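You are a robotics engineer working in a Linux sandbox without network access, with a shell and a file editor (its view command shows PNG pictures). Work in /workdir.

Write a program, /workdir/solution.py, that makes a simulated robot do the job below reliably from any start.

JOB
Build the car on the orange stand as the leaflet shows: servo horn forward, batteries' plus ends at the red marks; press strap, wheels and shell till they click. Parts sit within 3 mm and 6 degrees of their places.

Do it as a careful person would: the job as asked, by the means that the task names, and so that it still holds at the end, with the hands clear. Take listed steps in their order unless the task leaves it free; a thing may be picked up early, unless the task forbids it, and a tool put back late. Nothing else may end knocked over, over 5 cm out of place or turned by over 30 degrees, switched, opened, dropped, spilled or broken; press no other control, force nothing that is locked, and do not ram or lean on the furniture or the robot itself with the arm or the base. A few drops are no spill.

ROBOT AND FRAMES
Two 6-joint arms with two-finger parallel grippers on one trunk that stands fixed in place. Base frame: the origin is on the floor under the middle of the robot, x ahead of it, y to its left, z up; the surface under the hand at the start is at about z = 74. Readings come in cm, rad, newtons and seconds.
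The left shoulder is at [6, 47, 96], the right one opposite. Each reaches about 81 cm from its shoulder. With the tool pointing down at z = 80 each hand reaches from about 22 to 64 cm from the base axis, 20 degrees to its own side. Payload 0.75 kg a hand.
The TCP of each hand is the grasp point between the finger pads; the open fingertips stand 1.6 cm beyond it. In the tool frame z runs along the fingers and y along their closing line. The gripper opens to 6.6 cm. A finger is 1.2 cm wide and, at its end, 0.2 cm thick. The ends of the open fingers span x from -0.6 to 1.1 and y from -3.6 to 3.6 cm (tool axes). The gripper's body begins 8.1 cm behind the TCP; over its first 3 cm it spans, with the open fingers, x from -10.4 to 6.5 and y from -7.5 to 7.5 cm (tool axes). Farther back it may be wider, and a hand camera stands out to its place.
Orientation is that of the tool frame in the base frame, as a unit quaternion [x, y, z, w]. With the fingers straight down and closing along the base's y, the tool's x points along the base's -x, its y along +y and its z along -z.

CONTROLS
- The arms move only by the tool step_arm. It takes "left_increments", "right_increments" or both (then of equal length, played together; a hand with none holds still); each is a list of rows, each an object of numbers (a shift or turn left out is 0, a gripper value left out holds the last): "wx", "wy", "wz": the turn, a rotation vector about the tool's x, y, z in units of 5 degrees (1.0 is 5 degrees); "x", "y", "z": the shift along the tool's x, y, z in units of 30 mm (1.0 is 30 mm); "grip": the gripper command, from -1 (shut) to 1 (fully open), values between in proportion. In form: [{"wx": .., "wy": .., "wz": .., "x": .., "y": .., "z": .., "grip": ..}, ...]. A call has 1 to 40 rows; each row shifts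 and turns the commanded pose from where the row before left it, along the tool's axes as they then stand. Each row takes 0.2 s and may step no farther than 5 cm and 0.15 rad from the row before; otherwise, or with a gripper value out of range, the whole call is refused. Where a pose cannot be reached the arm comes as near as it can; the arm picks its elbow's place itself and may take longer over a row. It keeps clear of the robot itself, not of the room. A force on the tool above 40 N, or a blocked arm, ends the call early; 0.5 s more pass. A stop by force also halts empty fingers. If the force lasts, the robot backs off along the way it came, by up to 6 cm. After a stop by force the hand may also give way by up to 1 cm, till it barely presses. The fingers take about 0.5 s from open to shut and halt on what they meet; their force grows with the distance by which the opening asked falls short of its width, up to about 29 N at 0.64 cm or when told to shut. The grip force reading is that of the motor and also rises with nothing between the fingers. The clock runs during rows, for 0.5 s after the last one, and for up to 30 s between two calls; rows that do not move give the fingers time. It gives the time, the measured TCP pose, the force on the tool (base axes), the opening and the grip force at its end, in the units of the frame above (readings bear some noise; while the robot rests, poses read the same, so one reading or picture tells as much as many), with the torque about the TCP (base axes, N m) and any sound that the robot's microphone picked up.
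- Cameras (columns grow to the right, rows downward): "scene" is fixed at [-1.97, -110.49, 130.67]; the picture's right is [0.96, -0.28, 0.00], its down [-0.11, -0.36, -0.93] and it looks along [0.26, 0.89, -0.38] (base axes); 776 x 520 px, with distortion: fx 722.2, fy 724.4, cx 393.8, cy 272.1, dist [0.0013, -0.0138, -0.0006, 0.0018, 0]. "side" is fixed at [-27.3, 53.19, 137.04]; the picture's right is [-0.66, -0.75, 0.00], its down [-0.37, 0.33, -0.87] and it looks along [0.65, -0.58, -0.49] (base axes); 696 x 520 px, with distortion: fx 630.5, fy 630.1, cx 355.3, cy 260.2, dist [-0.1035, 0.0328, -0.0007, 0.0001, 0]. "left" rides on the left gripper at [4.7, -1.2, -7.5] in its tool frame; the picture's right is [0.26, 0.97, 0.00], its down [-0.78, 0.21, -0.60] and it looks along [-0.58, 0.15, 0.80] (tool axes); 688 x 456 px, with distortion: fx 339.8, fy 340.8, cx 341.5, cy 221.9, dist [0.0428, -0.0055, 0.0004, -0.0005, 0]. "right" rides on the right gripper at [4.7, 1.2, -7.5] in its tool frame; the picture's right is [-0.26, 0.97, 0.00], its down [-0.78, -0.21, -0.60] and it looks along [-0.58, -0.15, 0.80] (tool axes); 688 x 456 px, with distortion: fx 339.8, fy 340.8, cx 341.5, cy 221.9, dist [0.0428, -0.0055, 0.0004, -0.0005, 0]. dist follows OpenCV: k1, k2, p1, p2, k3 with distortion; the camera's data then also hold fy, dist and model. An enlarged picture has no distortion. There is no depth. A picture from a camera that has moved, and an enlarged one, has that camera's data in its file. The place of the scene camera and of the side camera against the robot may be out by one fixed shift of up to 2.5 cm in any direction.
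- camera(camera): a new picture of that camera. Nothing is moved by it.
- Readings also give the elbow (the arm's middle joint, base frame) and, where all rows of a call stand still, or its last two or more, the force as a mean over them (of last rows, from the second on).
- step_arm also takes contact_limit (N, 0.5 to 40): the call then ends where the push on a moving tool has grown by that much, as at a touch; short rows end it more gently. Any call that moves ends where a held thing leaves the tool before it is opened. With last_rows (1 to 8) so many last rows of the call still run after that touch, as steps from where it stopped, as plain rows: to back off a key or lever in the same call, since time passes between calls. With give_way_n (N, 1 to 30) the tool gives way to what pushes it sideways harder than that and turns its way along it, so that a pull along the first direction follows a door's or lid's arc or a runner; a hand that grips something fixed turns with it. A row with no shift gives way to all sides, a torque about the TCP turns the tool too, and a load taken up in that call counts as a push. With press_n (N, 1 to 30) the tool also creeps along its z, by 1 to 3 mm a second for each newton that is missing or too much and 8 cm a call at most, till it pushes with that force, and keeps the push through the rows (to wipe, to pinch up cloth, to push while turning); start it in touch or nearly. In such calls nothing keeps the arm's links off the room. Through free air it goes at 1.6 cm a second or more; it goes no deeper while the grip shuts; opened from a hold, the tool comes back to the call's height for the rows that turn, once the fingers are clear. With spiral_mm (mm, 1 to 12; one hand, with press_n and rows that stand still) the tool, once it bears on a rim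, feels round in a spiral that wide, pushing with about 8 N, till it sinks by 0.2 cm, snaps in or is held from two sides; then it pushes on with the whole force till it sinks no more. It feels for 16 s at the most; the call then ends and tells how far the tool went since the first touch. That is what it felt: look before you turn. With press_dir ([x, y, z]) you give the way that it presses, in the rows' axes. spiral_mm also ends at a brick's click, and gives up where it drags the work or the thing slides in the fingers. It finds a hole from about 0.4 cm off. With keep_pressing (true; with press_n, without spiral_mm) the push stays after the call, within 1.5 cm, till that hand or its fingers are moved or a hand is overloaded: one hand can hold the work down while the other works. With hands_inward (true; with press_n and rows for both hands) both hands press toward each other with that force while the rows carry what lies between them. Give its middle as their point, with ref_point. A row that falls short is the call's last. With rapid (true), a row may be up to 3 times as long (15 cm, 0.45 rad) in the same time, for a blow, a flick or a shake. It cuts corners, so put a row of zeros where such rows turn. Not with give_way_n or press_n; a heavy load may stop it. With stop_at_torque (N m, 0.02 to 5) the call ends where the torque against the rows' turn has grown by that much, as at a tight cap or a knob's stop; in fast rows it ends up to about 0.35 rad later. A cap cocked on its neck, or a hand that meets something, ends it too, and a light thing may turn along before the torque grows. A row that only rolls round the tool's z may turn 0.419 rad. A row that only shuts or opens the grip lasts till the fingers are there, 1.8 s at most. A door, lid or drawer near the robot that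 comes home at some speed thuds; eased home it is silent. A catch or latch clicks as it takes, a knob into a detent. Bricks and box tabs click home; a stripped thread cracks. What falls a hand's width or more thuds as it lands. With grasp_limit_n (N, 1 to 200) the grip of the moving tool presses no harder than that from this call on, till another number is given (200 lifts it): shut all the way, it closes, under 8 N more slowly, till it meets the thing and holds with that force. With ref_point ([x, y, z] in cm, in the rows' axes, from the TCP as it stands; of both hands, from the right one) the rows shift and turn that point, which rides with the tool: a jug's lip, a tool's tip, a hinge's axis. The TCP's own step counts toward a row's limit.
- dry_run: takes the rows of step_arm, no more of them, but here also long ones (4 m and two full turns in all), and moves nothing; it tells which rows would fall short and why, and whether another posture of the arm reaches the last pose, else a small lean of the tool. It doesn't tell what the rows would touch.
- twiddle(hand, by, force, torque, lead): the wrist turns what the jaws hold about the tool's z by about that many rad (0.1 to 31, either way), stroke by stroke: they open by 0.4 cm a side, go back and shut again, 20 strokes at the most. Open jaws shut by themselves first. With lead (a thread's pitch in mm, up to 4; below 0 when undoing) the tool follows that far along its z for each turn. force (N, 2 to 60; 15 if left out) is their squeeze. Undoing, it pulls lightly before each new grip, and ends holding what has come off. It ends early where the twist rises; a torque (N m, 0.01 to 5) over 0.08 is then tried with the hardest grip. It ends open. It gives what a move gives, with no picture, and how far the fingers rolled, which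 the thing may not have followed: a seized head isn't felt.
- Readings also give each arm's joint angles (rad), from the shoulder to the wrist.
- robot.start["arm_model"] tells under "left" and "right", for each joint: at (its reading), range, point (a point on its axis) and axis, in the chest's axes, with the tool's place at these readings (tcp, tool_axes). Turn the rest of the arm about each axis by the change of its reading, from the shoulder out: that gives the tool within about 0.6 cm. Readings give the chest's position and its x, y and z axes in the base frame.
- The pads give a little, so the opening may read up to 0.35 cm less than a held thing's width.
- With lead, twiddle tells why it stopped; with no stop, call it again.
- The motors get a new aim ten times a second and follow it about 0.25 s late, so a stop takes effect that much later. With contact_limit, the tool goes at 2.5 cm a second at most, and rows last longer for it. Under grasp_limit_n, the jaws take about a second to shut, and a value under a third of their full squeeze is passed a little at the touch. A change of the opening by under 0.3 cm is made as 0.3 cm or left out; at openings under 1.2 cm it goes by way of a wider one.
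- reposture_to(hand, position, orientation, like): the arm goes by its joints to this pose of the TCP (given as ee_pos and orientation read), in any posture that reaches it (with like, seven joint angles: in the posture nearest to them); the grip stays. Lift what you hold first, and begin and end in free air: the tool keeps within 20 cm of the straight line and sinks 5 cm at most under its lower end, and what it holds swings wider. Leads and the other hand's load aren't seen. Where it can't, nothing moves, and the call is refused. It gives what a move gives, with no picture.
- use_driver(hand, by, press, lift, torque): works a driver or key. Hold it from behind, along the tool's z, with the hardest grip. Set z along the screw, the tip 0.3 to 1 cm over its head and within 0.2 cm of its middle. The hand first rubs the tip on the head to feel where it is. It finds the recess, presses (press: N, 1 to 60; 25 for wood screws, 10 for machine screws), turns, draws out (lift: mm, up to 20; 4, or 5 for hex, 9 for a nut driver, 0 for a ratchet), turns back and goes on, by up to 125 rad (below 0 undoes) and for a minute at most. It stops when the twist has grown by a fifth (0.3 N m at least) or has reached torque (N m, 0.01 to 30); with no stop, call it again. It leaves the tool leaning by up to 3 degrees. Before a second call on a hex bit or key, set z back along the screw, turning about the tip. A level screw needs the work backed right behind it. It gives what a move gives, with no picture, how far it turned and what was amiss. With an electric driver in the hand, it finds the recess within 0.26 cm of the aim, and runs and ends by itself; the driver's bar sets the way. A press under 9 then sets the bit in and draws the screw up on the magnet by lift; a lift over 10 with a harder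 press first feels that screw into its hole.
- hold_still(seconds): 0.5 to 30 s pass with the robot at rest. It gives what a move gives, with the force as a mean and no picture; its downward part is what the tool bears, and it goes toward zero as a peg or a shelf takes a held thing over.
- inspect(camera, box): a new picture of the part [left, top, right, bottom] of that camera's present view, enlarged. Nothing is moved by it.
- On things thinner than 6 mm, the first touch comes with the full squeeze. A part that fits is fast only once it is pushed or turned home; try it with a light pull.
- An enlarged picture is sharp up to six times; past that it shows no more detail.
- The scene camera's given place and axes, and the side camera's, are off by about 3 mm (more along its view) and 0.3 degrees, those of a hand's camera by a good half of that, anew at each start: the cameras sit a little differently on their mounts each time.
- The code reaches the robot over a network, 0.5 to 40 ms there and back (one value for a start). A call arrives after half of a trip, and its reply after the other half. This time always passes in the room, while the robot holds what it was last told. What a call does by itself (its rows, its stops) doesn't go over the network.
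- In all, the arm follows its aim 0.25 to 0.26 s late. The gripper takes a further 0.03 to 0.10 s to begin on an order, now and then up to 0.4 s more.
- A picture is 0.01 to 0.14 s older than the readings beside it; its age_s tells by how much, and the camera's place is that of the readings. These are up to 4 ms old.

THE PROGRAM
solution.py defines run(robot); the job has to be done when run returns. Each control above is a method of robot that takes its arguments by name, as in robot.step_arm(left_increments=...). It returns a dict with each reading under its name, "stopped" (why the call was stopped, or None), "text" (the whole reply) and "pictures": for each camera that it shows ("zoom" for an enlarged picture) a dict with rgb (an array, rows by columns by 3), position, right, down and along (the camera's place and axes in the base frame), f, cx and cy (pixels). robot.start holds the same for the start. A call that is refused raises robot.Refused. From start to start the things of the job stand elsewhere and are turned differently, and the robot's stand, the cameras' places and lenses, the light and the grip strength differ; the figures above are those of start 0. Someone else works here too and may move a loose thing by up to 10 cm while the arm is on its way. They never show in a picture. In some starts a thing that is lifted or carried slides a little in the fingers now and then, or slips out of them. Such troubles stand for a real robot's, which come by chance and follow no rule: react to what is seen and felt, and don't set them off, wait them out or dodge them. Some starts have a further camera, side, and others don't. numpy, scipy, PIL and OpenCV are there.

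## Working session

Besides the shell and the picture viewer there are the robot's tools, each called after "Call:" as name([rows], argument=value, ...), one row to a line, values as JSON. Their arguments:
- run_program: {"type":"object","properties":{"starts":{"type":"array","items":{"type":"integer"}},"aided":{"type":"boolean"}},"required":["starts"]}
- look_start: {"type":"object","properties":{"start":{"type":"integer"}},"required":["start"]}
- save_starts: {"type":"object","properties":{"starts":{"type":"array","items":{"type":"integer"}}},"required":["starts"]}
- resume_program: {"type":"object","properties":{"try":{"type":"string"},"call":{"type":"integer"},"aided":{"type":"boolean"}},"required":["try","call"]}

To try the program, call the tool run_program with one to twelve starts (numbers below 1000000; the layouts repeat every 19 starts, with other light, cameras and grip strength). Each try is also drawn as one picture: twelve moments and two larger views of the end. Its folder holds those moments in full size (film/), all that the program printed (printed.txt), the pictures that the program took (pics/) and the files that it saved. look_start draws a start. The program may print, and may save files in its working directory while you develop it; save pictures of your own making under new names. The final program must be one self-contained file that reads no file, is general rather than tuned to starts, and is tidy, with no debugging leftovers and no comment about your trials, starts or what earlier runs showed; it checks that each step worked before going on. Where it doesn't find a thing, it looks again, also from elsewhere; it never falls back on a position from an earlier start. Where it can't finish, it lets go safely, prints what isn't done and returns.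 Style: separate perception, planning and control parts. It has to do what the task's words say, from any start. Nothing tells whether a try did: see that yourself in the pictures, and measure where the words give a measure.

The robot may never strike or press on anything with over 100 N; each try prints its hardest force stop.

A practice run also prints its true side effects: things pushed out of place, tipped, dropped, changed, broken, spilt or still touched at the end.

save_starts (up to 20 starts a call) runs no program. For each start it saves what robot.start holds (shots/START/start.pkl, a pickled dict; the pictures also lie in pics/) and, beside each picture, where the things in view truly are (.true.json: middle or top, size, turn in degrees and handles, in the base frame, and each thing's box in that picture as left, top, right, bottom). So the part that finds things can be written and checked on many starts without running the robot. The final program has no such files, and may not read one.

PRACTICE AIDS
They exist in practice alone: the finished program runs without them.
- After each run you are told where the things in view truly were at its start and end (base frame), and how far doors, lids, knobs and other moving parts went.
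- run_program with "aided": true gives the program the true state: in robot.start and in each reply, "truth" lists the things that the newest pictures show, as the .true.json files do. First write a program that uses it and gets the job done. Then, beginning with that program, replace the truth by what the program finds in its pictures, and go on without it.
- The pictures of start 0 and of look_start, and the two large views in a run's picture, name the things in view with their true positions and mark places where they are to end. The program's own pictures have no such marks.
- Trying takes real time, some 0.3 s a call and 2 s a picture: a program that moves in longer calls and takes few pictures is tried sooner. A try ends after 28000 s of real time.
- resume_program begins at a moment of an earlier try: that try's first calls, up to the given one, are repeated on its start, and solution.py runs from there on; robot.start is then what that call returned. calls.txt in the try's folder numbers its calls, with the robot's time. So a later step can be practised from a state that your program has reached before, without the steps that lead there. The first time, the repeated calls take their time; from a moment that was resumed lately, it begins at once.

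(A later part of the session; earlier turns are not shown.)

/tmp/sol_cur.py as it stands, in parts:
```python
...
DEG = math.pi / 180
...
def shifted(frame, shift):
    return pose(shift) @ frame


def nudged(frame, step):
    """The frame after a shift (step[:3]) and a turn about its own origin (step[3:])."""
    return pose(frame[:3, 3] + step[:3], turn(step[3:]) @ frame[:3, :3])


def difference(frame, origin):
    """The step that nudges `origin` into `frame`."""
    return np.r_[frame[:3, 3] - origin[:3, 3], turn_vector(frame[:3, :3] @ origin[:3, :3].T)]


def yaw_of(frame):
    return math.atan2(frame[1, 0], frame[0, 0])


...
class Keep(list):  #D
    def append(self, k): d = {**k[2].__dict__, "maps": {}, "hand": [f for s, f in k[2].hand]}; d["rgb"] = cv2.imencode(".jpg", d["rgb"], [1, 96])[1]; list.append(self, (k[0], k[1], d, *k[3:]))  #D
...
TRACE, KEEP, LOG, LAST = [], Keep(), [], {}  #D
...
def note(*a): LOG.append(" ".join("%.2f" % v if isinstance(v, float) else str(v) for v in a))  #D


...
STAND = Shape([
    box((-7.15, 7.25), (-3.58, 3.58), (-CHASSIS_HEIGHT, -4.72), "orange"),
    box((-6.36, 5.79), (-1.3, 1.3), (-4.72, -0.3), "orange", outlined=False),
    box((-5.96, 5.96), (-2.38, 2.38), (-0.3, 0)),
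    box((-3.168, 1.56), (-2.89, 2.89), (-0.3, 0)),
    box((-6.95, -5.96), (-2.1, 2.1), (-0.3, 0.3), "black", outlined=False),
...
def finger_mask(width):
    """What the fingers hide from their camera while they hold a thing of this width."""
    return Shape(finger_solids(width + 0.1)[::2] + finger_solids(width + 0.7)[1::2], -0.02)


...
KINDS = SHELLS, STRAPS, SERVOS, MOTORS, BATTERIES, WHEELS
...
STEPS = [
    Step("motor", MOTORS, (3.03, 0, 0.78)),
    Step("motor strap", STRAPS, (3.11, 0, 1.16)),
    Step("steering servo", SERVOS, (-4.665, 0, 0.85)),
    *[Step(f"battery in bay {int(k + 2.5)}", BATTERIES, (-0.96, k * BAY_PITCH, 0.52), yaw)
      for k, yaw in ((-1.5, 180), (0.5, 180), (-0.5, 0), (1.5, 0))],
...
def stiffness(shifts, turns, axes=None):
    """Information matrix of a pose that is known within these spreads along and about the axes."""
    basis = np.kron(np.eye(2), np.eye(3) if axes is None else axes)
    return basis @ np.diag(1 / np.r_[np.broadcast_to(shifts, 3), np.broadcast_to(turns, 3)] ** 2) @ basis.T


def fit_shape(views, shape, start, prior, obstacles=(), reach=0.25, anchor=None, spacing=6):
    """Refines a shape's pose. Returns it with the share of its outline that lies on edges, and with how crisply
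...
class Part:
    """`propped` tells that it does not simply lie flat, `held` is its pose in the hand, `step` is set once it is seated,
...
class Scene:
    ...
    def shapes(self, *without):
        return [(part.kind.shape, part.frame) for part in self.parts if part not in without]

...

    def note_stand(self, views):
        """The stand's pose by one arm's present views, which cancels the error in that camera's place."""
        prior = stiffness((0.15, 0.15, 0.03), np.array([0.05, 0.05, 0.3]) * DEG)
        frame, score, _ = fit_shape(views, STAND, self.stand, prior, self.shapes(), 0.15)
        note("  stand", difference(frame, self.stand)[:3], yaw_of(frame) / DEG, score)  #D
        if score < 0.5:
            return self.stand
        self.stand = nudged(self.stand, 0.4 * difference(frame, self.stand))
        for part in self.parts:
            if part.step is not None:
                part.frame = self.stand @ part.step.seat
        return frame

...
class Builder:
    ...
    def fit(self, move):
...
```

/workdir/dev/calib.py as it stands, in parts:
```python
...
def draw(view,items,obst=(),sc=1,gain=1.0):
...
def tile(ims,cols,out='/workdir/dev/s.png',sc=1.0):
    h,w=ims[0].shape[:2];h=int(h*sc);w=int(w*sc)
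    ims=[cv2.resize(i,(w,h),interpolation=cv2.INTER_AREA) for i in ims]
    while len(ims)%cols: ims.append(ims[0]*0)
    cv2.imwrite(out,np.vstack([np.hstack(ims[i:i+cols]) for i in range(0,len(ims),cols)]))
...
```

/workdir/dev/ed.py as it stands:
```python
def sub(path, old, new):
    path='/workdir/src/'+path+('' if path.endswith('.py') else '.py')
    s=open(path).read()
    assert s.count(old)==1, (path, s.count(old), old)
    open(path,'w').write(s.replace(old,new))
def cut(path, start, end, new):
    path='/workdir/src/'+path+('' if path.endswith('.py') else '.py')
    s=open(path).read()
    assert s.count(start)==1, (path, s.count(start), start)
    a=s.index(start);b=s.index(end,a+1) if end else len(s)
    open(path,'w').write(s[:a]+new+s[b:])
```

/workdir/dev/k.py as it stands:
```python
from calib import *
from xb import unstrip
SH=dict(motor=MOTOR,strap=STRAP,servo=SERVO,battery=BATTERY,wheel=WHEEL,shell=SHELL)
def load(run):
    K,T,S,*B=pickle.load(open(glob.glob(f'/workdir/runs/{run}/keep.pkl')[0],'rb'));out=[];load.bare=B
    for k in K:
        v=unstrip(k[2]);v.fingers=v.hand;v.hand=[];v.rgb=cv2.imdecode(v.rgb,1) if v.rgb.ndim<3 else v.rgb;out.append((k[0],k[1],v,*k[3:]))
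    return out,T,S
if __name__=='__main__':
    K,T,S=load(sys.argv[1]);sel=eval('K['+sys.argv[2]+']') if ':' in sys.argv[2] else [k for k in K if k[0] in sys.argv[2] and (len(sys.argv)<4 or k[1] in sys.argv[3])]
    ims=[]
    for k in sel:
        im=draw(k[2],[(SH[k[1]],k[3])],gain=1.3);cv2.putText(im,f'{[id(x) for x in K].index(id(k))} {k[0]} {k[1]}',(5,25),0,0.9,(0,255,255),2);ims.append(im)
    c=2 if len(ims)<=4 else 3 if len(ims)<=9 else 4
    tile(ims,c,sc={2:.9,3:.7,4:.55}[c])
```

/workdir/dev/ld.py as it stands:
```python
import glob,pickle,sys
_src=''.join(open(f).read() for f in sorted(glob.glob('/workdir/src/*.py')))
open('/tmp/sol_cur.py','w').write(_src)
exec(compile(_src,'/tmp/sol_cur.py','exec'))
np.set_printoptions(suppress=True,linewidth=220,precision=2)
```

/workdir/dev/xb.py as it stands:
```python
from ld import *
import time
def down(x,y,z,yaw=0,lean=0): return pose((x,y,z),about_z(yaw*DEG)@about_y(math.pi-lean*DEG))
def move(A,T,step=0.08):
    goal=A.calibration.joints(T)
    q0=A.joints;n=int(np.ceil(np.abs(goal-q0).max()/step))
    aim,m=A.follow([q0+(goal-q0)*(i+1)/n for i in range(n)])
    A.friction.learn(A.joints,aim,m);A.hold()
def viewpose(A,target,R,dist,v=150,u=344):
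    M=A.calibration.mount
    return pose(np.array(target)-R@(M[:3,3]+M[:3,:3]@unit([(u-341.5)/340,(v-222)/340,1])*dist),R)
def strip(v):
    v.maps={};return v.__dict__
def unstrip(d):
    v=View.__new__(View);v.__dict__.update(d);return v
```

```bash
cd /workdir; grep -v "settle\|route\|  stand" runs/046_start160/log.txt | cut -c1-150 | head -120; cat > dev/t2.py <<'E'
from k import *
K,T,S=load('046_start160')
sel=[k for k in K if k[0]=='seat']
sel=sel[:4]+sel[10:12]+sel[-2:]
ims=[]
for k in sel: ims.append(draw(k[2],[(MOTOR,k[3])],gain=1.2))
tile(ims,3,sc=0.7)
E
dev/r t2.py
```

```text
fingers right [ 0.13  0.2  -0.2 ] 0.96
fingers left [ 0.02  0.1  -0.06] 0.96
stand right [43.09 -9.05 79.24] yaw 0 up 1.00  0.89 0.67 0.78
stand left [ 43.24 -10.98  79.22] yaw 0 up 1.00  0.91 0.72 0.91
leaflet [10.75  2.92] -1.82
   rack (12, 60) [ 33.99 -25.96  74.  ] yaw 0 up 1.00  1.00 0.86 1.00
   rack (12, 60) [ 46.8  -26.17  74.  ] yaw 0 up 1.00  0.69 0.57 0.89
   rack (40, 130) [ 47.98 -30.02  74.  ] yaw -179 up 1.00  1.00 0.41 0.83
 search ['shell', 'strap', 'servo', 'motor', 'battery', 'wheel'] [38.5  5. ] left True
   rack (12, 60) [33.98  7.99 74.  ] yaw 0 up 1.00  1.00 0.93 1.00
   see strap [36.37 22.34 74.63] yaw -38 up 1.00  0.97 0.83 1.00
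   see motor [36.3  22.07 75.  ] yaw 61 up 0.00  0.27 -0.39 0.53
   see motor [ 37.82 -10.3   75.53] yaw -78 up 0.00  0.00 0.40 0.01
 search ['shell', 'servo', 'motor', 'battery'] [30.5 -5. ] left True
   see servo [29.21 -8.18 74.85] yaw -101 up 1.00  0.91 0.68 1.00
   see motor [ 40.45 -18.    74.77] yaw -9 up 1.00  0.68 0.65 1.00
   see battery [ 48.05 -23.51  74.92] yaw 0 up 1.00  0.88 0.59 1.00
   see battery [ 48.04 -27.7   74.92] yaw 0 up 1.00  0.87 0.55 1.00
 search ['shell', 'battery'] [44.  19.5] left True
   see shell [46.23 26.81 74.  ] yaw -59 up 1.00  0.92 0.67 0.90
 search ['battery'] [48.5 -5.5] left True
 search ['battery'] [ 32. -22.] right True
   see battery [ 48.07 -36.16  74.92] yaw 0 up 1.00  0.88 0.66 1.00
   see battery [ 48.07 -31.98  74.92] yaw 0 up 1.00  0.91 0.71 1.00
## motor right True from [ 40.45 -18.    74.77] to [46.32 -9.04 80.21] cost 0.38 call 14
   see motor [ 40.43 -18.09  74.77] yaw -9 up 1.00  0.75 0.65 1.00
  grasp 1.87 2.00 from 3.80 [-0.19  0.09  0.07]
  hold [ 0.03  0.01 -0.09] [ 0.73 -1.2   1.  ] 0.78 0.52 1.00
  room 0.11 0.28
    heel 3 [ 0.12 -0.05  0.08]
    heel 5 [ 0.13 -0.04  0.08]
    laid 0.10 0.01 0.08
  seated motor [ 0.2  -0.04 -0.  ] 0.28 0.78 0.58 0.99 [(-10.0, 80.0, 0)]
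## motor right True from [46.26 -9.04 80.02] to [46.27 -9.01 80.21] cost 0.40 call 44
   see motor [46.27 -9.03 80.02] yaw 0 up 1.00  0.77 0.60 1.00
  grasp 1.87 2.00 from 3.80 [-0.07  0.01 -0.07]
  hold [ 0.    0.   -0.07] [-0.5  1.1  0.1] 0.75 0.49 1.00
  room 0.27 0.41
    heel 3 [0.07 0.04 0.01]
    heel 5 [0.09 0.04 0.02]
    heel 7 [0.09 0.04 0.02]
    laid 0.08 0.09 0.06
  seated motor [ 0.21 -0.02  0.01] 0.28 0.77 0.80 0.99 [(-10.0, 80.0, 0)]
## motor right True from [46.23 -9.01 80.04] to [46.22 -8.99 80.22] cost 0.55 call 68
   see motor [46.2  -9.03 80.05] yaw 0 up 1.00  0.78 0.77 1.00
  grasp 1.87 2.00 from 3.80 [ 0.04 -0.01 -0.17]
  hold [-0.02  0.01 -0.11] [0.74 0.06 1.27] 0.74 0.51 0.99
  room 0.26 0.34
    heel 3 [ 0.1  -0.01  0.12]
    heel 5 [ 0.1  -0.    0.12]
    heel 7 [0.12 0.02 0.14]
    laid 0.10 0.09 0.16
  seated motor [ 0.27  0.01 -0.02] 0.34 0.76 0.81 0.99 [(-10.0, 80.0, 0)]
## motor right True from [46.28 -8.98 80.01] to [46.22 -8.99 80.22] cost 1.01 call 92
   see motor [46.31 -8.98 80.  ] yaw 0 up 1.00  0.76 0.62 0.99
  grasp 1.87 2.00 from 3.80 [ 0.02 -0.   -0.05]
  hold [ 0.02 -0.01 -0.07] [0.13 1.16 0.  ] 0.75 0.50 0.99
  room 0.35 0.44
    heel 3 [ 0.03  0.03 -0.06]
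    heel 5 [ 0.06  0.04 -0.07]
    heel 7 [ 0.06  0.04 -0.07]
    laid 0.05 0.07 -0.04
  seated motor [ 0.21 -0.   -0.  ] 0.27 0.77 0.79 0.99 [(-10.0, 80.0, 0)]
## motor right True from [46.22 -8.99 80.03] to [46.21 -8.99 80.22] cost 0.50 call 118
   see motor [46.25 -9.01 80.03] yaw 0 up 1.00  0.79 0.60 1.00
  grasp 1.87 2.00 from 3.80 [-0.04  0.08  0.01]
  hold [ 0.01 -0.01 -0.08] [0.53 0.59 1.56] 0.77 0.49 1.00
  room 0.18 0.38
    heel 3 [ 0.04 -0.04 -0.02]
    heel 5 [ 0.06 -0.04  0.  ]
    heel 7 [ 0.08 -0.03  0.  ]
    laid 0.05 0.00 0.01
  seated motor [ 0.21  0.   -0.01] 0.27 0.77 0.80 0.99 [(-10.0, 80.0, 0)]
## motor right True from [46.23 -8.99 80.01] to [46.22 -8.99 80.22] cost 0.48 call 148
   see motor [46.25 -9.01 80.01] yaw 0 up 1.00  0.77 0.60 1.00
  grasp 1.87 2.00 from 3.80 [-0.01  0.03  0.  ]
  hold [ 0.   -0.03 -0.07] [0.67 0.87 0.91] 0.77 0.48 0.99
  room 0.19 0.41
    heel 3 [ 0.04  0.08 -0.03]
    heel 5 [ 0.05  0.1  -0.01]
    heel 7 [ 0.06  0.11 -0.01]
    laid 0.04 0.14 0.02
    heel 3 [ 0.04  0.03 -0.04]
    heel 5 [ 0.05  0.05 -0.04]
    heel 7 [ 0.06  0.06 -0.05]
    laid 0.04 0.08 -0.03
  seated motor [ 0.21 -0.02 -0.02] 0.28 0.76 0.81 0.99 [(-10.0, 80.0, 0)]
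## motor right True from [46.23 -9.01 80.01] to [46.22 -8.99 80.22] cost 1.14 call 185
   see motor [46.24 -9.02 80.01] yaw 0 up 1.00  0.78 0.59 1.00
  grasp 1.87 2.00 from 3.80 [0.06 0.09 0.01]
  hold [-0.    0.   -0.05] [-0.74  0.78  0.4 ] 0.72 0.50 0.99
  room 0.28 0.37
    heel 3 [ 0.07 -0.08 -0.05]
    heel 5 [ 0.1  -0.05 -0.02]
    heel 7 [ 0.1  -0.04 -0.02]
    laid 0.07 -0.02 0.12
  seated motor [ 0.29 -0.01 -0.01] 0.37 0.78 0.80 0.99 [(-10.0, 80.0, 0)]
## motor right True from [46.3  -9.   80.03] to [46.22 -8.99 80.23] cost 0.40 call 211
   see motor [46.33 -9.02 80.02] yaw 0 up 1.00  0.77 0.61 0.99
  grasp 1.87 2.00 from 3.80 [0.13 0.06 0.06]
  hold [-0.03 -0.02 -0.05] [ 1.47  1.42 -0.89] 0.75 0.49 0.99
  room 0.14 0.43
    heel 3 [ 0.07 -0.09  0.06]
    heel 5 [ 0.09 -0.06  0.09]
    heel 7 [ 0.09 -0.05  0.1 ]
    laid 0.05 -0.04 0.11
  seated motor [ 0.2   0.01 -0.  ] 0.26 0.78 0.80 0.99 [(-10.0, 80.0, 0)]
## motor right True from [46.22 -8.98 80.03] to [46.21 -8.99 80.22] cost 0.49 call 235
   see motor [46.23 -9.01 80.03] yaw 0 up 1.00  0.78 0.61 1.00
  grasp 1.87 2.00 from 3.80 [-0.04 -0.01  0.02]
  hold [-0.05 -0.03 -0.06] [0.65 2.24 1.08] 0.76 0.48 0.99
  room 0.19 0.49
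    heel 3 [ 0.03 -0.09 -0.01]
    heel 5 [ 0.06 -0.06 -0.  ]
    heel 7 [ 0.05 -0.03 -0.02]
    laid 0.03 -0.00 0.03
  seated motor [ 0.31  0.01 -0.03] 0.39 0.77 0.80 0.99 [(-10.0, 80.0, 0)]
## motor right True from [46.33 -8.98 80.  ] to [46.22 -8.99 80.22] cost 1.01 call 266
   see motor [46.31 -9.03 80.01] yaw 0 up 1.00  0.76 0.80 0.99
  grasp 1.87 2.00 from 3.80 [ 0.12  0.05 -0.02]
```

View /workdir/dev/s.png

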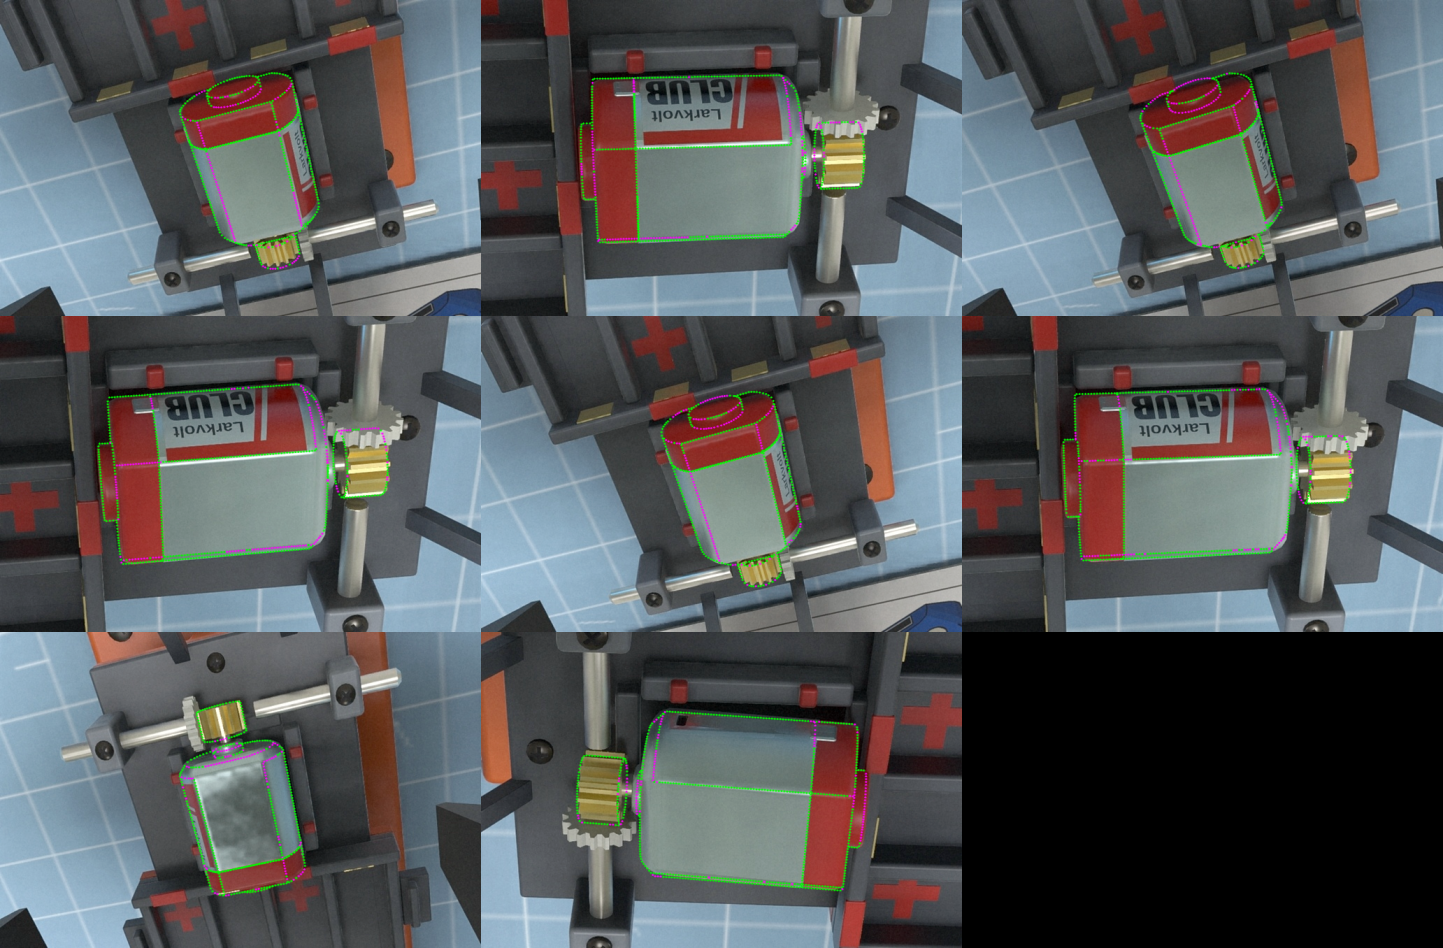

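```bash
cd /workdir; grep "  stand" runs/046_start160/log.txt | head -24 | cut -c1-60 | paste - - -; cat > dev/t2.py <<'E'
from k import *
K,T,S=load('046_start160')
sel=[k for k in K if k[0]=='seat']
ims=[]
for k in sel[2:4]+sel[-2:]: ims.append(draw(k[2],[(STAND,S)],gain=1.5))
tile(ims,2,sc=1)
for k in sel[2:4]+sel[-2:]:
  prior = stiffness((0.15, 0.15, 0.03), np.array([0.05, 0.05, 0.3]) * DEG)
  for dx in (-.2,-.1,0,.1,.2,.3):
    f,a,b=fit_shape([k[2]],STAND,shifted(S,dx*X),prior,[(MOTOR,k[3])],0.15);print(dx,difference(f,S)[:3],round(a,2),round(b,2))
  print()
E
dev/r t2.py
```

```text
  stand [-0.09  0.06  0.02] 0.02 0.71	  stand [-0.01  0.03  0.03] -0.05 0.65	  stand [-0.04  0.01 -0.04] -0.06 0.63
  stand [-0.04  0.02  0.02] 0.03 0.71	  stand [-0.03  0.01  0.03] -0.04 0.67	  stand [-0.03  0.   -0.04] -0.05 0.64
  stand [-0.01  0.    0.01] 0.01 0.71	  stand [0.02 0.   0.03] -0.03 0.65	  stand [-0.02 -0.   -0.04] -0.01 0.63
  stand [-0.01  0.01  0.02] 0.03 0.72	  stand [ 0.01 -0.    0.03] -0.02 0.66	  stand [-0.01 -0.   -0.04] -0.03 0.63
  stand [0.   0.   0.02] 0.04 0.70	  stand [0.03 0.   0.02] -0.02 0.66	  stand [-0.02 -0.   -0.05] -0.00 0.63
  stand [-0.    0.    0.02] 0.07 0.71	  stand [0.02 0.01 0.03] -0.02 0.67	  stand [-0.02 -0.01 -0.04] -0.06 0.64
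  stand [-0.    0.    0.02] 0.05 0.71	  stand [0.01 0.   0.02] -0.01 0.67	  stand [-0.01 -0.   -0.03] -0.07 0.62
  stand [-0.01 -0.    0.01] 0.00 0.71	  stand [0.01 0.01 0.02] -0.07 0.67	  stand [-0.01 -0.01 -0.05] -0.02 0.64
-0.2 [-0.22  0.    0.02] 0.54 0.35
-0.1 [-0.07 -0.    0.01] 0.56 0.35
0 [ 0.06 -0.    0.01] 0.67 0.43
0.1 [ 0.07 -0.    0.01] 0.67 0.43
0.2 [ 0.28 -0.    0.01] 0.87 0.62
0.3 [ 0.28 -0.    0.01] 0.87 0.62

-0.2 [-0.18 -0.02 -0.01] 0.5 0.33
-0.1 [-0.17 -0.02 -0.01] 0.48 0.32
0 [ 0.06 -0.02 -0.01] 0.59 0.37
0.1 [ 0.06 -0.02 -0.01] 0.59 0.37
0.2 [ 0.29 -0.02 -0.02] 0.89 0.64
0.3 [ 0.29 -0.02 -0.02] 0.89 0.64

-0.2 [-0.19  0.    0.  ] 0.49 0.33
-0.1 [-0.08 -0.    0.01] 0.52 0.33
0 [-0.01  0.    0.  ] 0.52 0.33
0.1 [ 0.21 -0.    0.  ] 0.68 0.47
0.2 [ 0.24  0.   -0.  ] 0.82 0.56
0.3 [ 0.24 -0.   -0.  ] 0.81 0.55

-0.2 [-0.14 -0.01  0.  ] 0.53 0.35
-0.1 [-0.13 -0.    0.  ] 0.53 0.35
0 [ 0.01 -0.    0.  ] 0.52 0.35
0.1 [ 0.23  0.   -0.01] 0.88 0.64
0.2 [ 0.23 -0.   -0.01] 0.88 0.64
0.3 [ 0.23 -0.   -0.01] 0.88 0.64
```

View /workdir/dev/s.png

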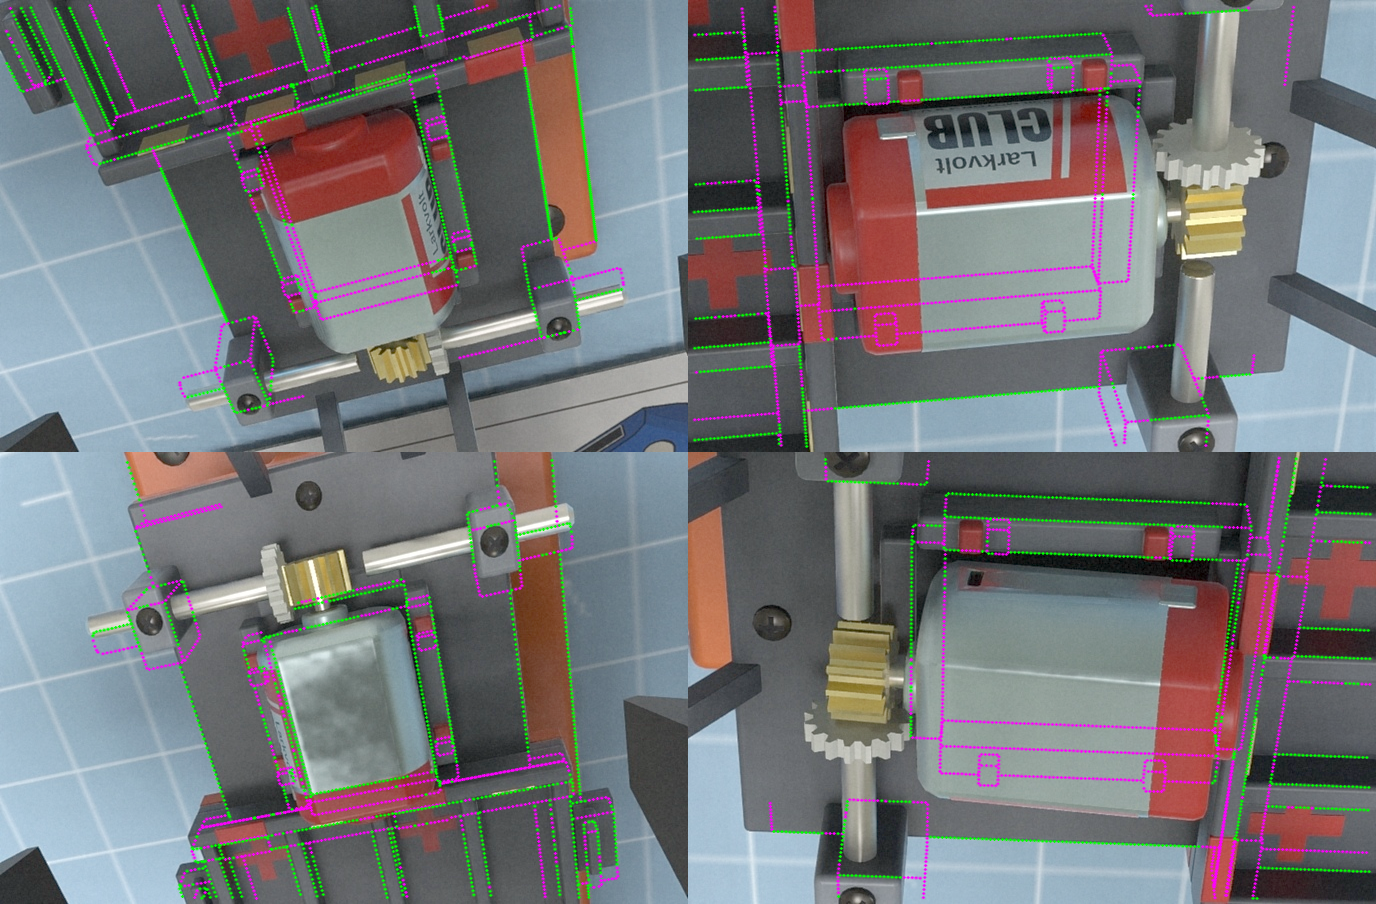

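```bash
cd /workdir; cat > dev/e1.py <<'E'
from ed import *
cut('28_scene','    def note_stand(self, views):','        for part in self.parts:\n            if part.step is not None','''    def note_stand(self, views):
        """The stand's pose by one arm's present views, which cancels the error in that camera's place.
        It is sought from several sides, because the two edges of a thin wall are easily mixed up."""
        prior = stiffness((0.15, 0.15, 0.03), np.array([0.05, 0.05, 0.3]) * DEG)
        fits = [fit_shape(views, STAND, shifted(self.stand, 0.22 * way), prior, self.shapes(), 0.15) for way in (0 * X, X, Y, -X, -Y)]
        frame, score, _ = max(fits, key=lambda fit: fit[2] - 0.25 * np.linalg.norm(difference(fit[0], self.stand)[:3]))
        note("  stand", difference(frame, self.stand)[:3], yaw_of(frame) / DEG, score, np.array([fit[2] for fit in fits]))  #D
        if score < 0.5:
            return self.stand
        self.stand = nudged(self.stand, 0.4 * difference(frame, self.stand))
''')
E
dev/r e1.py; cat > dev/t2.py <<'E'
from k import *
import ld
W=dict(motor=2,strap=2.43,servo=1.6,battery=1.04,wheel=2.48,shell=4.63)
for run in sys.argv[1:]:
  K,T,S=load(run);out=[];t=time.time();n=0
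  for k in K:
    if k[0] not in('hold',) or k[3][2,3]<79 or k[1]=='shell': continue
    v=k[2];v.hand=[(finger_mask(W[k[1]]),v.fingers[0])]
    sc=Scene();sc.stand=S.copy()
    for st in STEPS:
        if st.kind.name==k[1]: break
        sc.parts.append(Part(st.kind,S@st.seat))
    sc.parts.append(Part([x for x in KINDS if x.name==k[1]][0],k[3]))
    LOG.clear();f=sc.note_stand([v]);n+=1
    out.append(k[1][:3]+' '+LOG[0][8:].replace('  ',' '))
  print(run,round((time.time()-t)/n,2));print('\n'.join(out[:14]))
E
dev/r t2.py 046_start160 046_start159 045_start156 044_start164; for s in 159 161; do awk '/^## rear right/{f=1} /^## body/{f=0} f' runs/046_start$s/log.txt | grep "stand\|peck\|push" | cut -c1-130; done
```

```text
046_start160 0.17
mot [0.28 0.01 0.04] -0.18 0.89 [0.49 0.65 0.26 0.36 0.24]
mot [0.28 0.01 0.04] -0.15 0.88 [0.48 0.65 0.26 0.36 0.24]
mot [0.27 0.01 0.03] -0.20 0.88 [0.48 0.65 0.26 0.36 0.24]
mot [0.28 0.01 0.03] -0.12 0.88 [0.48 0.64 0.28 0.37 0.24]
mot [0.28 0.01 0.03] -0.15 0.88 [0.48 0.65 0.27 0.37 0.25]
mot [0.28 0.01 0.03] -0.15 0.88 [0.48 0.65 0.27 0.37 0.25]
mot [0.28 0.01 0.03] -0.08 0.88 [0.47 0.63 0.29 0.35 0.24]
mot [ 0.28 -0.  0.02] -0.12 0.89 [0.47 0.64 0.3 0.34 0.28]
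mot [0.28 0.01 0.03] -0.21 0.87 [0.48 0.63 0.26 0.36 0.24]
mot [0.27 0.02 0.03] -0.14 0.87 [0.46 0.64 0.27 0.35 0.25]
mot [0.26 0.04 0.03] -0.17 0.88 [0.47 0.64 0.27 0.36 0.24]
mot [0.27 0.01 0.02] -0.15 0.87 [0.48 0.63 0.26 0.36 0.24]
mot [0.28 0.01 0.03] -0.19 0.89 [0.48 0.65 0.26 0.36 0.25]
mot [0.29 0.  0.03] -0.11 0.87 [0.46 0.63 0.29 0.35 0.26]
046_start159 0.14
mot [-0.03 0.04 0.01] -0.14 0.83 [0.54 0.4 0.25 0.32 0.27]
str [-0.05 -0.02 0. ] -0.18 0.84 [0.59 0.36 0.34 0.35 0.32]
ser [-0.01 0.07 0.02] 0.03 0.75 [0.46 0.46 0.26 0.41 0.28]
bat [-0.  -0.02 0.01] 0.06 0.90 [0.66 0.36 0.38 0.4 0.41]
bat [-0.01 0.03 0.06] -0.04 0.84 [0.61 0.4 0.41 0.38 0.42]
bat [-0.03 0.02 0.04] 0.05 0.86 [0.64 0.4 0.42 0.46 0.41]
bat [-0.02 0.01 0.02] -0.09 0.88 [0.64 0.38 0.45 0.43 0.46]
whe [-0.03 -0.  -0.02] 0.14 0.68 [0.56 0.25 0.29 0.29 0.29]
whe [-0.02 0.06 0.01] -0.00 0.78 [0.53 0.29 0.39 0.27 0.29]
whe [ 0.05 -0.01 -0.03] -0.20 0.74 [0.54 0.26 0.29 0.32 0.35]
whe [-0.  -0.01 -0.01] -0.14 0.77 [0.51 0.29 0.27 0.3 0.32]
045_start156 0.13
mot [-0.02 -0.03 0.05] -0.08 0.91 [0.68 0.39 0.33 0.49 0.31]
str [-0.06 -0.03 0.05] 0.07 0.85 [0.6 0.41 0.18 0.44 0.21]
ser [ 0.02 -0.08 0.01] -0.07 0.80 [0.54 0.34 0.45 0.38 0.33]
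bat [ 0.02 -0.02 0.01] 0.02 0.90 [0.65 0.35 0.41 0.38 0.4 ]
bat [ 0.03 -0.03 0.02] 0.01 0.85 [0.59 0.34 0.37 0.38 0.37]
bat [ 0.02 -0.02 0.02] 0.09 0.83 [0.57 0.34 0.37 0.37 0.37]
bat [ 0.  -0.03 0.01] -0.03 0.80 [0.56 0.35 0.38 0.37 0.37]
bat [-0.03 -0.01 -0.01] -0.03 0.84 [0.59 0.37 0.4 0.42 0.42]
whe [-0.03 0.05 -0.03] 0.28 0.71 [0.48 0.22 0.33 0.27 0.29]
whe [-0.01 0.05 -0.01] -0.25 0.73 [0.51 0.24 0.41 0.2 0.34]
whe [ 0.03 -0.05 -0.01] -0.13 0.58 [0.39 0.19 0.27 0.26 0.27]
whe [0.24 0.03 0. ] 0.07 0.93 [0.71 0.78 0.12 0.5 0. ]
044_start164 0.11
mot [0.01 0.01 0.02] 0.01 0.83 [0.57 0.3 0.32 0.33 0.34]
str [0.05 0.  0.04] 0.07 0.97 [0.74 0.74 0.28 0.45 0.23]
ser [ 0.04 -0.02 0.02] 0.02 0.77 [0.46 0.42 0.28 0.42 0.23]
bat [ 0.05 -0.02 0.01] 0.06 0.92 [0.64 0.36 0.39 0.34 0.41]
bat [ 0.04 -0.02 0.03] 0.06 0.79 [0.55 0.34 0.36 0.35 0.37]
bat [ 0.03 -0.03 0.01] 0.07 0.78 [0.55 0.34 0.35 0.34 0.36]
bat [ 0.01 -0.03 0.03] 0.07 0.83 [0.59 0.37 0.39 0.36 0.38]
bat [ 0.  -0.01 0.03] -0.01 0.87 [0.63 0.41 0.37 0.45 0.37]
whe [-0.  0.01 -0.03] 0.35 0.65 [0.51 0.22 0.3 0.24 0.28]
whe [-0.01 0.01 -0.02] 0.23 0.64 [0.5 0.23 0.39 0.2 0.27]
whe [-0.02 0.01 -0.01] 0.25 0.67 [0.5 0.17 0.34 0.17 0.25]
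whe [ 0.02 -0.18 -0. ] 0.01 0.80 [0.49 0.24 0.28 0.3 0.55]
whe [-0.01 -0.04 -0. ] -0.01 0.64 [0.49 0.3 0.27 0.28 0.35]
  stand [-0.01 -0.05 -0.02] -0.01 0.78
    peck [ 0.08  0.62 -0.06] [array([0.08, 0.02, 0.07]), array([0.05, 0.05, 0.01])]
    push [0.03 0.53 0.04] [-10.9, 16.8, -2.1] 
    peck [ 0.02  0.56 -0.02] [array([0.05, 0.05, 0.01]), array([0.1 , 0.02, 0.06])]
    push [-0.    0.54  0.01] [-2.7, 8.1, 0.0] 
    peck [ 0.05  0.59 -0.03] [array([0.1 , 0.02, 0.06]), array([0.06, 0.03, 0.06])]
    push [0.03 0.55 0.02] [-10.1, 15.3, 0.1] 
    peck [ 0.    0.54 -0.01] [array([0.06, 0.03, 0.06]), array([0.09, 0.05, 0.11])]
    push [-0.03  0.17  0.11] [8.0, -3.8, -1.7] 
  stand [-0.01 -0.07 -0.03] 0.10 0.76
    peck [ 0.13  0.66 -0.06] [array([ 0.16, -0.1 ,  0.  ]), array([ 0.14, -0.03,  0.07])]
    push [ 0.07  0.62 -0.04] [0.0, 4.7, 1.4] 
    peck [ 0.1   0.64 -0.08] [array([ 0.14, -0.03,  0.07]), array([ 0.16, -0.04,  0.04])]
    push [ 0.05  0.6  -0.06] [4.4, 1.5, 3.1] 
    peck [ 0.09  0.61 -0.03] [array([ 0.16, -0.04,  0.04]), array([0.07, 0.09, 0.08])]
    push [ 0.05  0.58 -0.01] [-1.4, 4.9, 0.6] 
    peck [ 0.02  0.57 -0.02] [array([0.07, 0.09, 0.08]), array([ 0.12, -0.04,  0.  ])]
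    push [-0.07  0.24  0.07] [-2.4, 7.0, -2.9] 
```

```bash
cd /workdir; cat solution.py | head; ls dev | head -100; cat dev/x1.py; wc -l src/*.py
```

```text
import sys; sys.path.insert(0,'/workdir/dev')
from x1 import run
__pycache__
ax.py
base.py
bd.py
build.py
c_chassis.py
c_fing.py
c_parts.py
c_parts2.py
calib.py
chassis.pkl
dl.py
dr.py
e.py
e1.py
ed.py
em.py
fingers.pkl
grid0.py
h1.py
h2.py
hs.py
hy.py
hy2.py
k.py
kp.py
ld.py
lst.py
m1.py
m_left.png
m_right.png
m_scene.png
mont.py
o1.py
o10.py
o2.py
o3.py
o4.py
o5.py
o6.py
o7.py
o8.py
o9.py
ortho.py
p1.py
p_motor.png
p_servo.png
p_shell.png
p_strap.png
parts3.pkl
pl.out
pl.py
pl2.py
r
rm.py
rp.py
rt.py
s.png
s2.png
sheet.py
show.py
sm.py
sol_033.py
sol_044.py
src_ctx11
src_ctx4
src_ctx5
src_ctx6
src_ctx7
src_ctx8
src_ctx9
survey3.pkl
sysid.py
sysid2.py
t1.py
t2.py
t3.py
t4.py
t5.py
t6.py
t7.py
tj.py
tr.py
ws.py
x1.py
x2.py
x3.py
x4.py
x6.py
x7.py
x8.py
xb.py
from xb import *
import traceback,ld,zlib
def dump(scene):
    pickle.dump((list(KEEP),TRACE,scene.stand,scene.bare),open('keep.pkl','wb'))
    open('log.txt','w').write('\n'.join(LOG)+'\n')
WALL=[1300]
def run(robot):
    t=time.time();box=[]
    init=ld.Builder.__init__
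    def wrapped(self,r): init(self,r);box.append(self)
    ld.Builder.__init__=wrapped
    class Spy:
        def __getattr__(self,name):
            f=getattr(real,name)
            if name!='camera': return f
            def g(**kw):
                r=f(**kw);LAST['truth']=r.get('truth');return r
            return g
    real,robot=robot,Spy()
    import signal
    def alarm(*a): raise TimeoutError('wall clock')
    try: signal.signal(signal.SIGALRM,alarm);signal.alarm(WALL[0])
    except ValueError: note('no alarm')
    try: ld.run(robot)
    except Exception: note(traceback.format_exc());print(traceback.format_exc()[-300:])
    signal.alarm(0);dump(box[0].scene)
    print('time',round(time.time()-t),'sim',box[0].hands.active.reply['t'],'moves',sum(l.startswith('##') for l in LOG),'setbacks',sum(l.startswith('!!') for l in LOG),'MB',__import__('resource').getrusage(0).ru_maxrss//1024)
    84 src/00_head.py
    13 src/10_const.py
    98 src/15_shapes.py
   113 src/16_models.py
   139 src/17_kinds.py
   180 src/20_camera.py
   120 src/25_fit.py
   183 src/27_find.py
   277 src/28_scene.py
   130 src/30_kinematics.py
   325 src/35_plan.py
   228 src/50_arm.py
   506 src/60_job.py
  2396 total
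```

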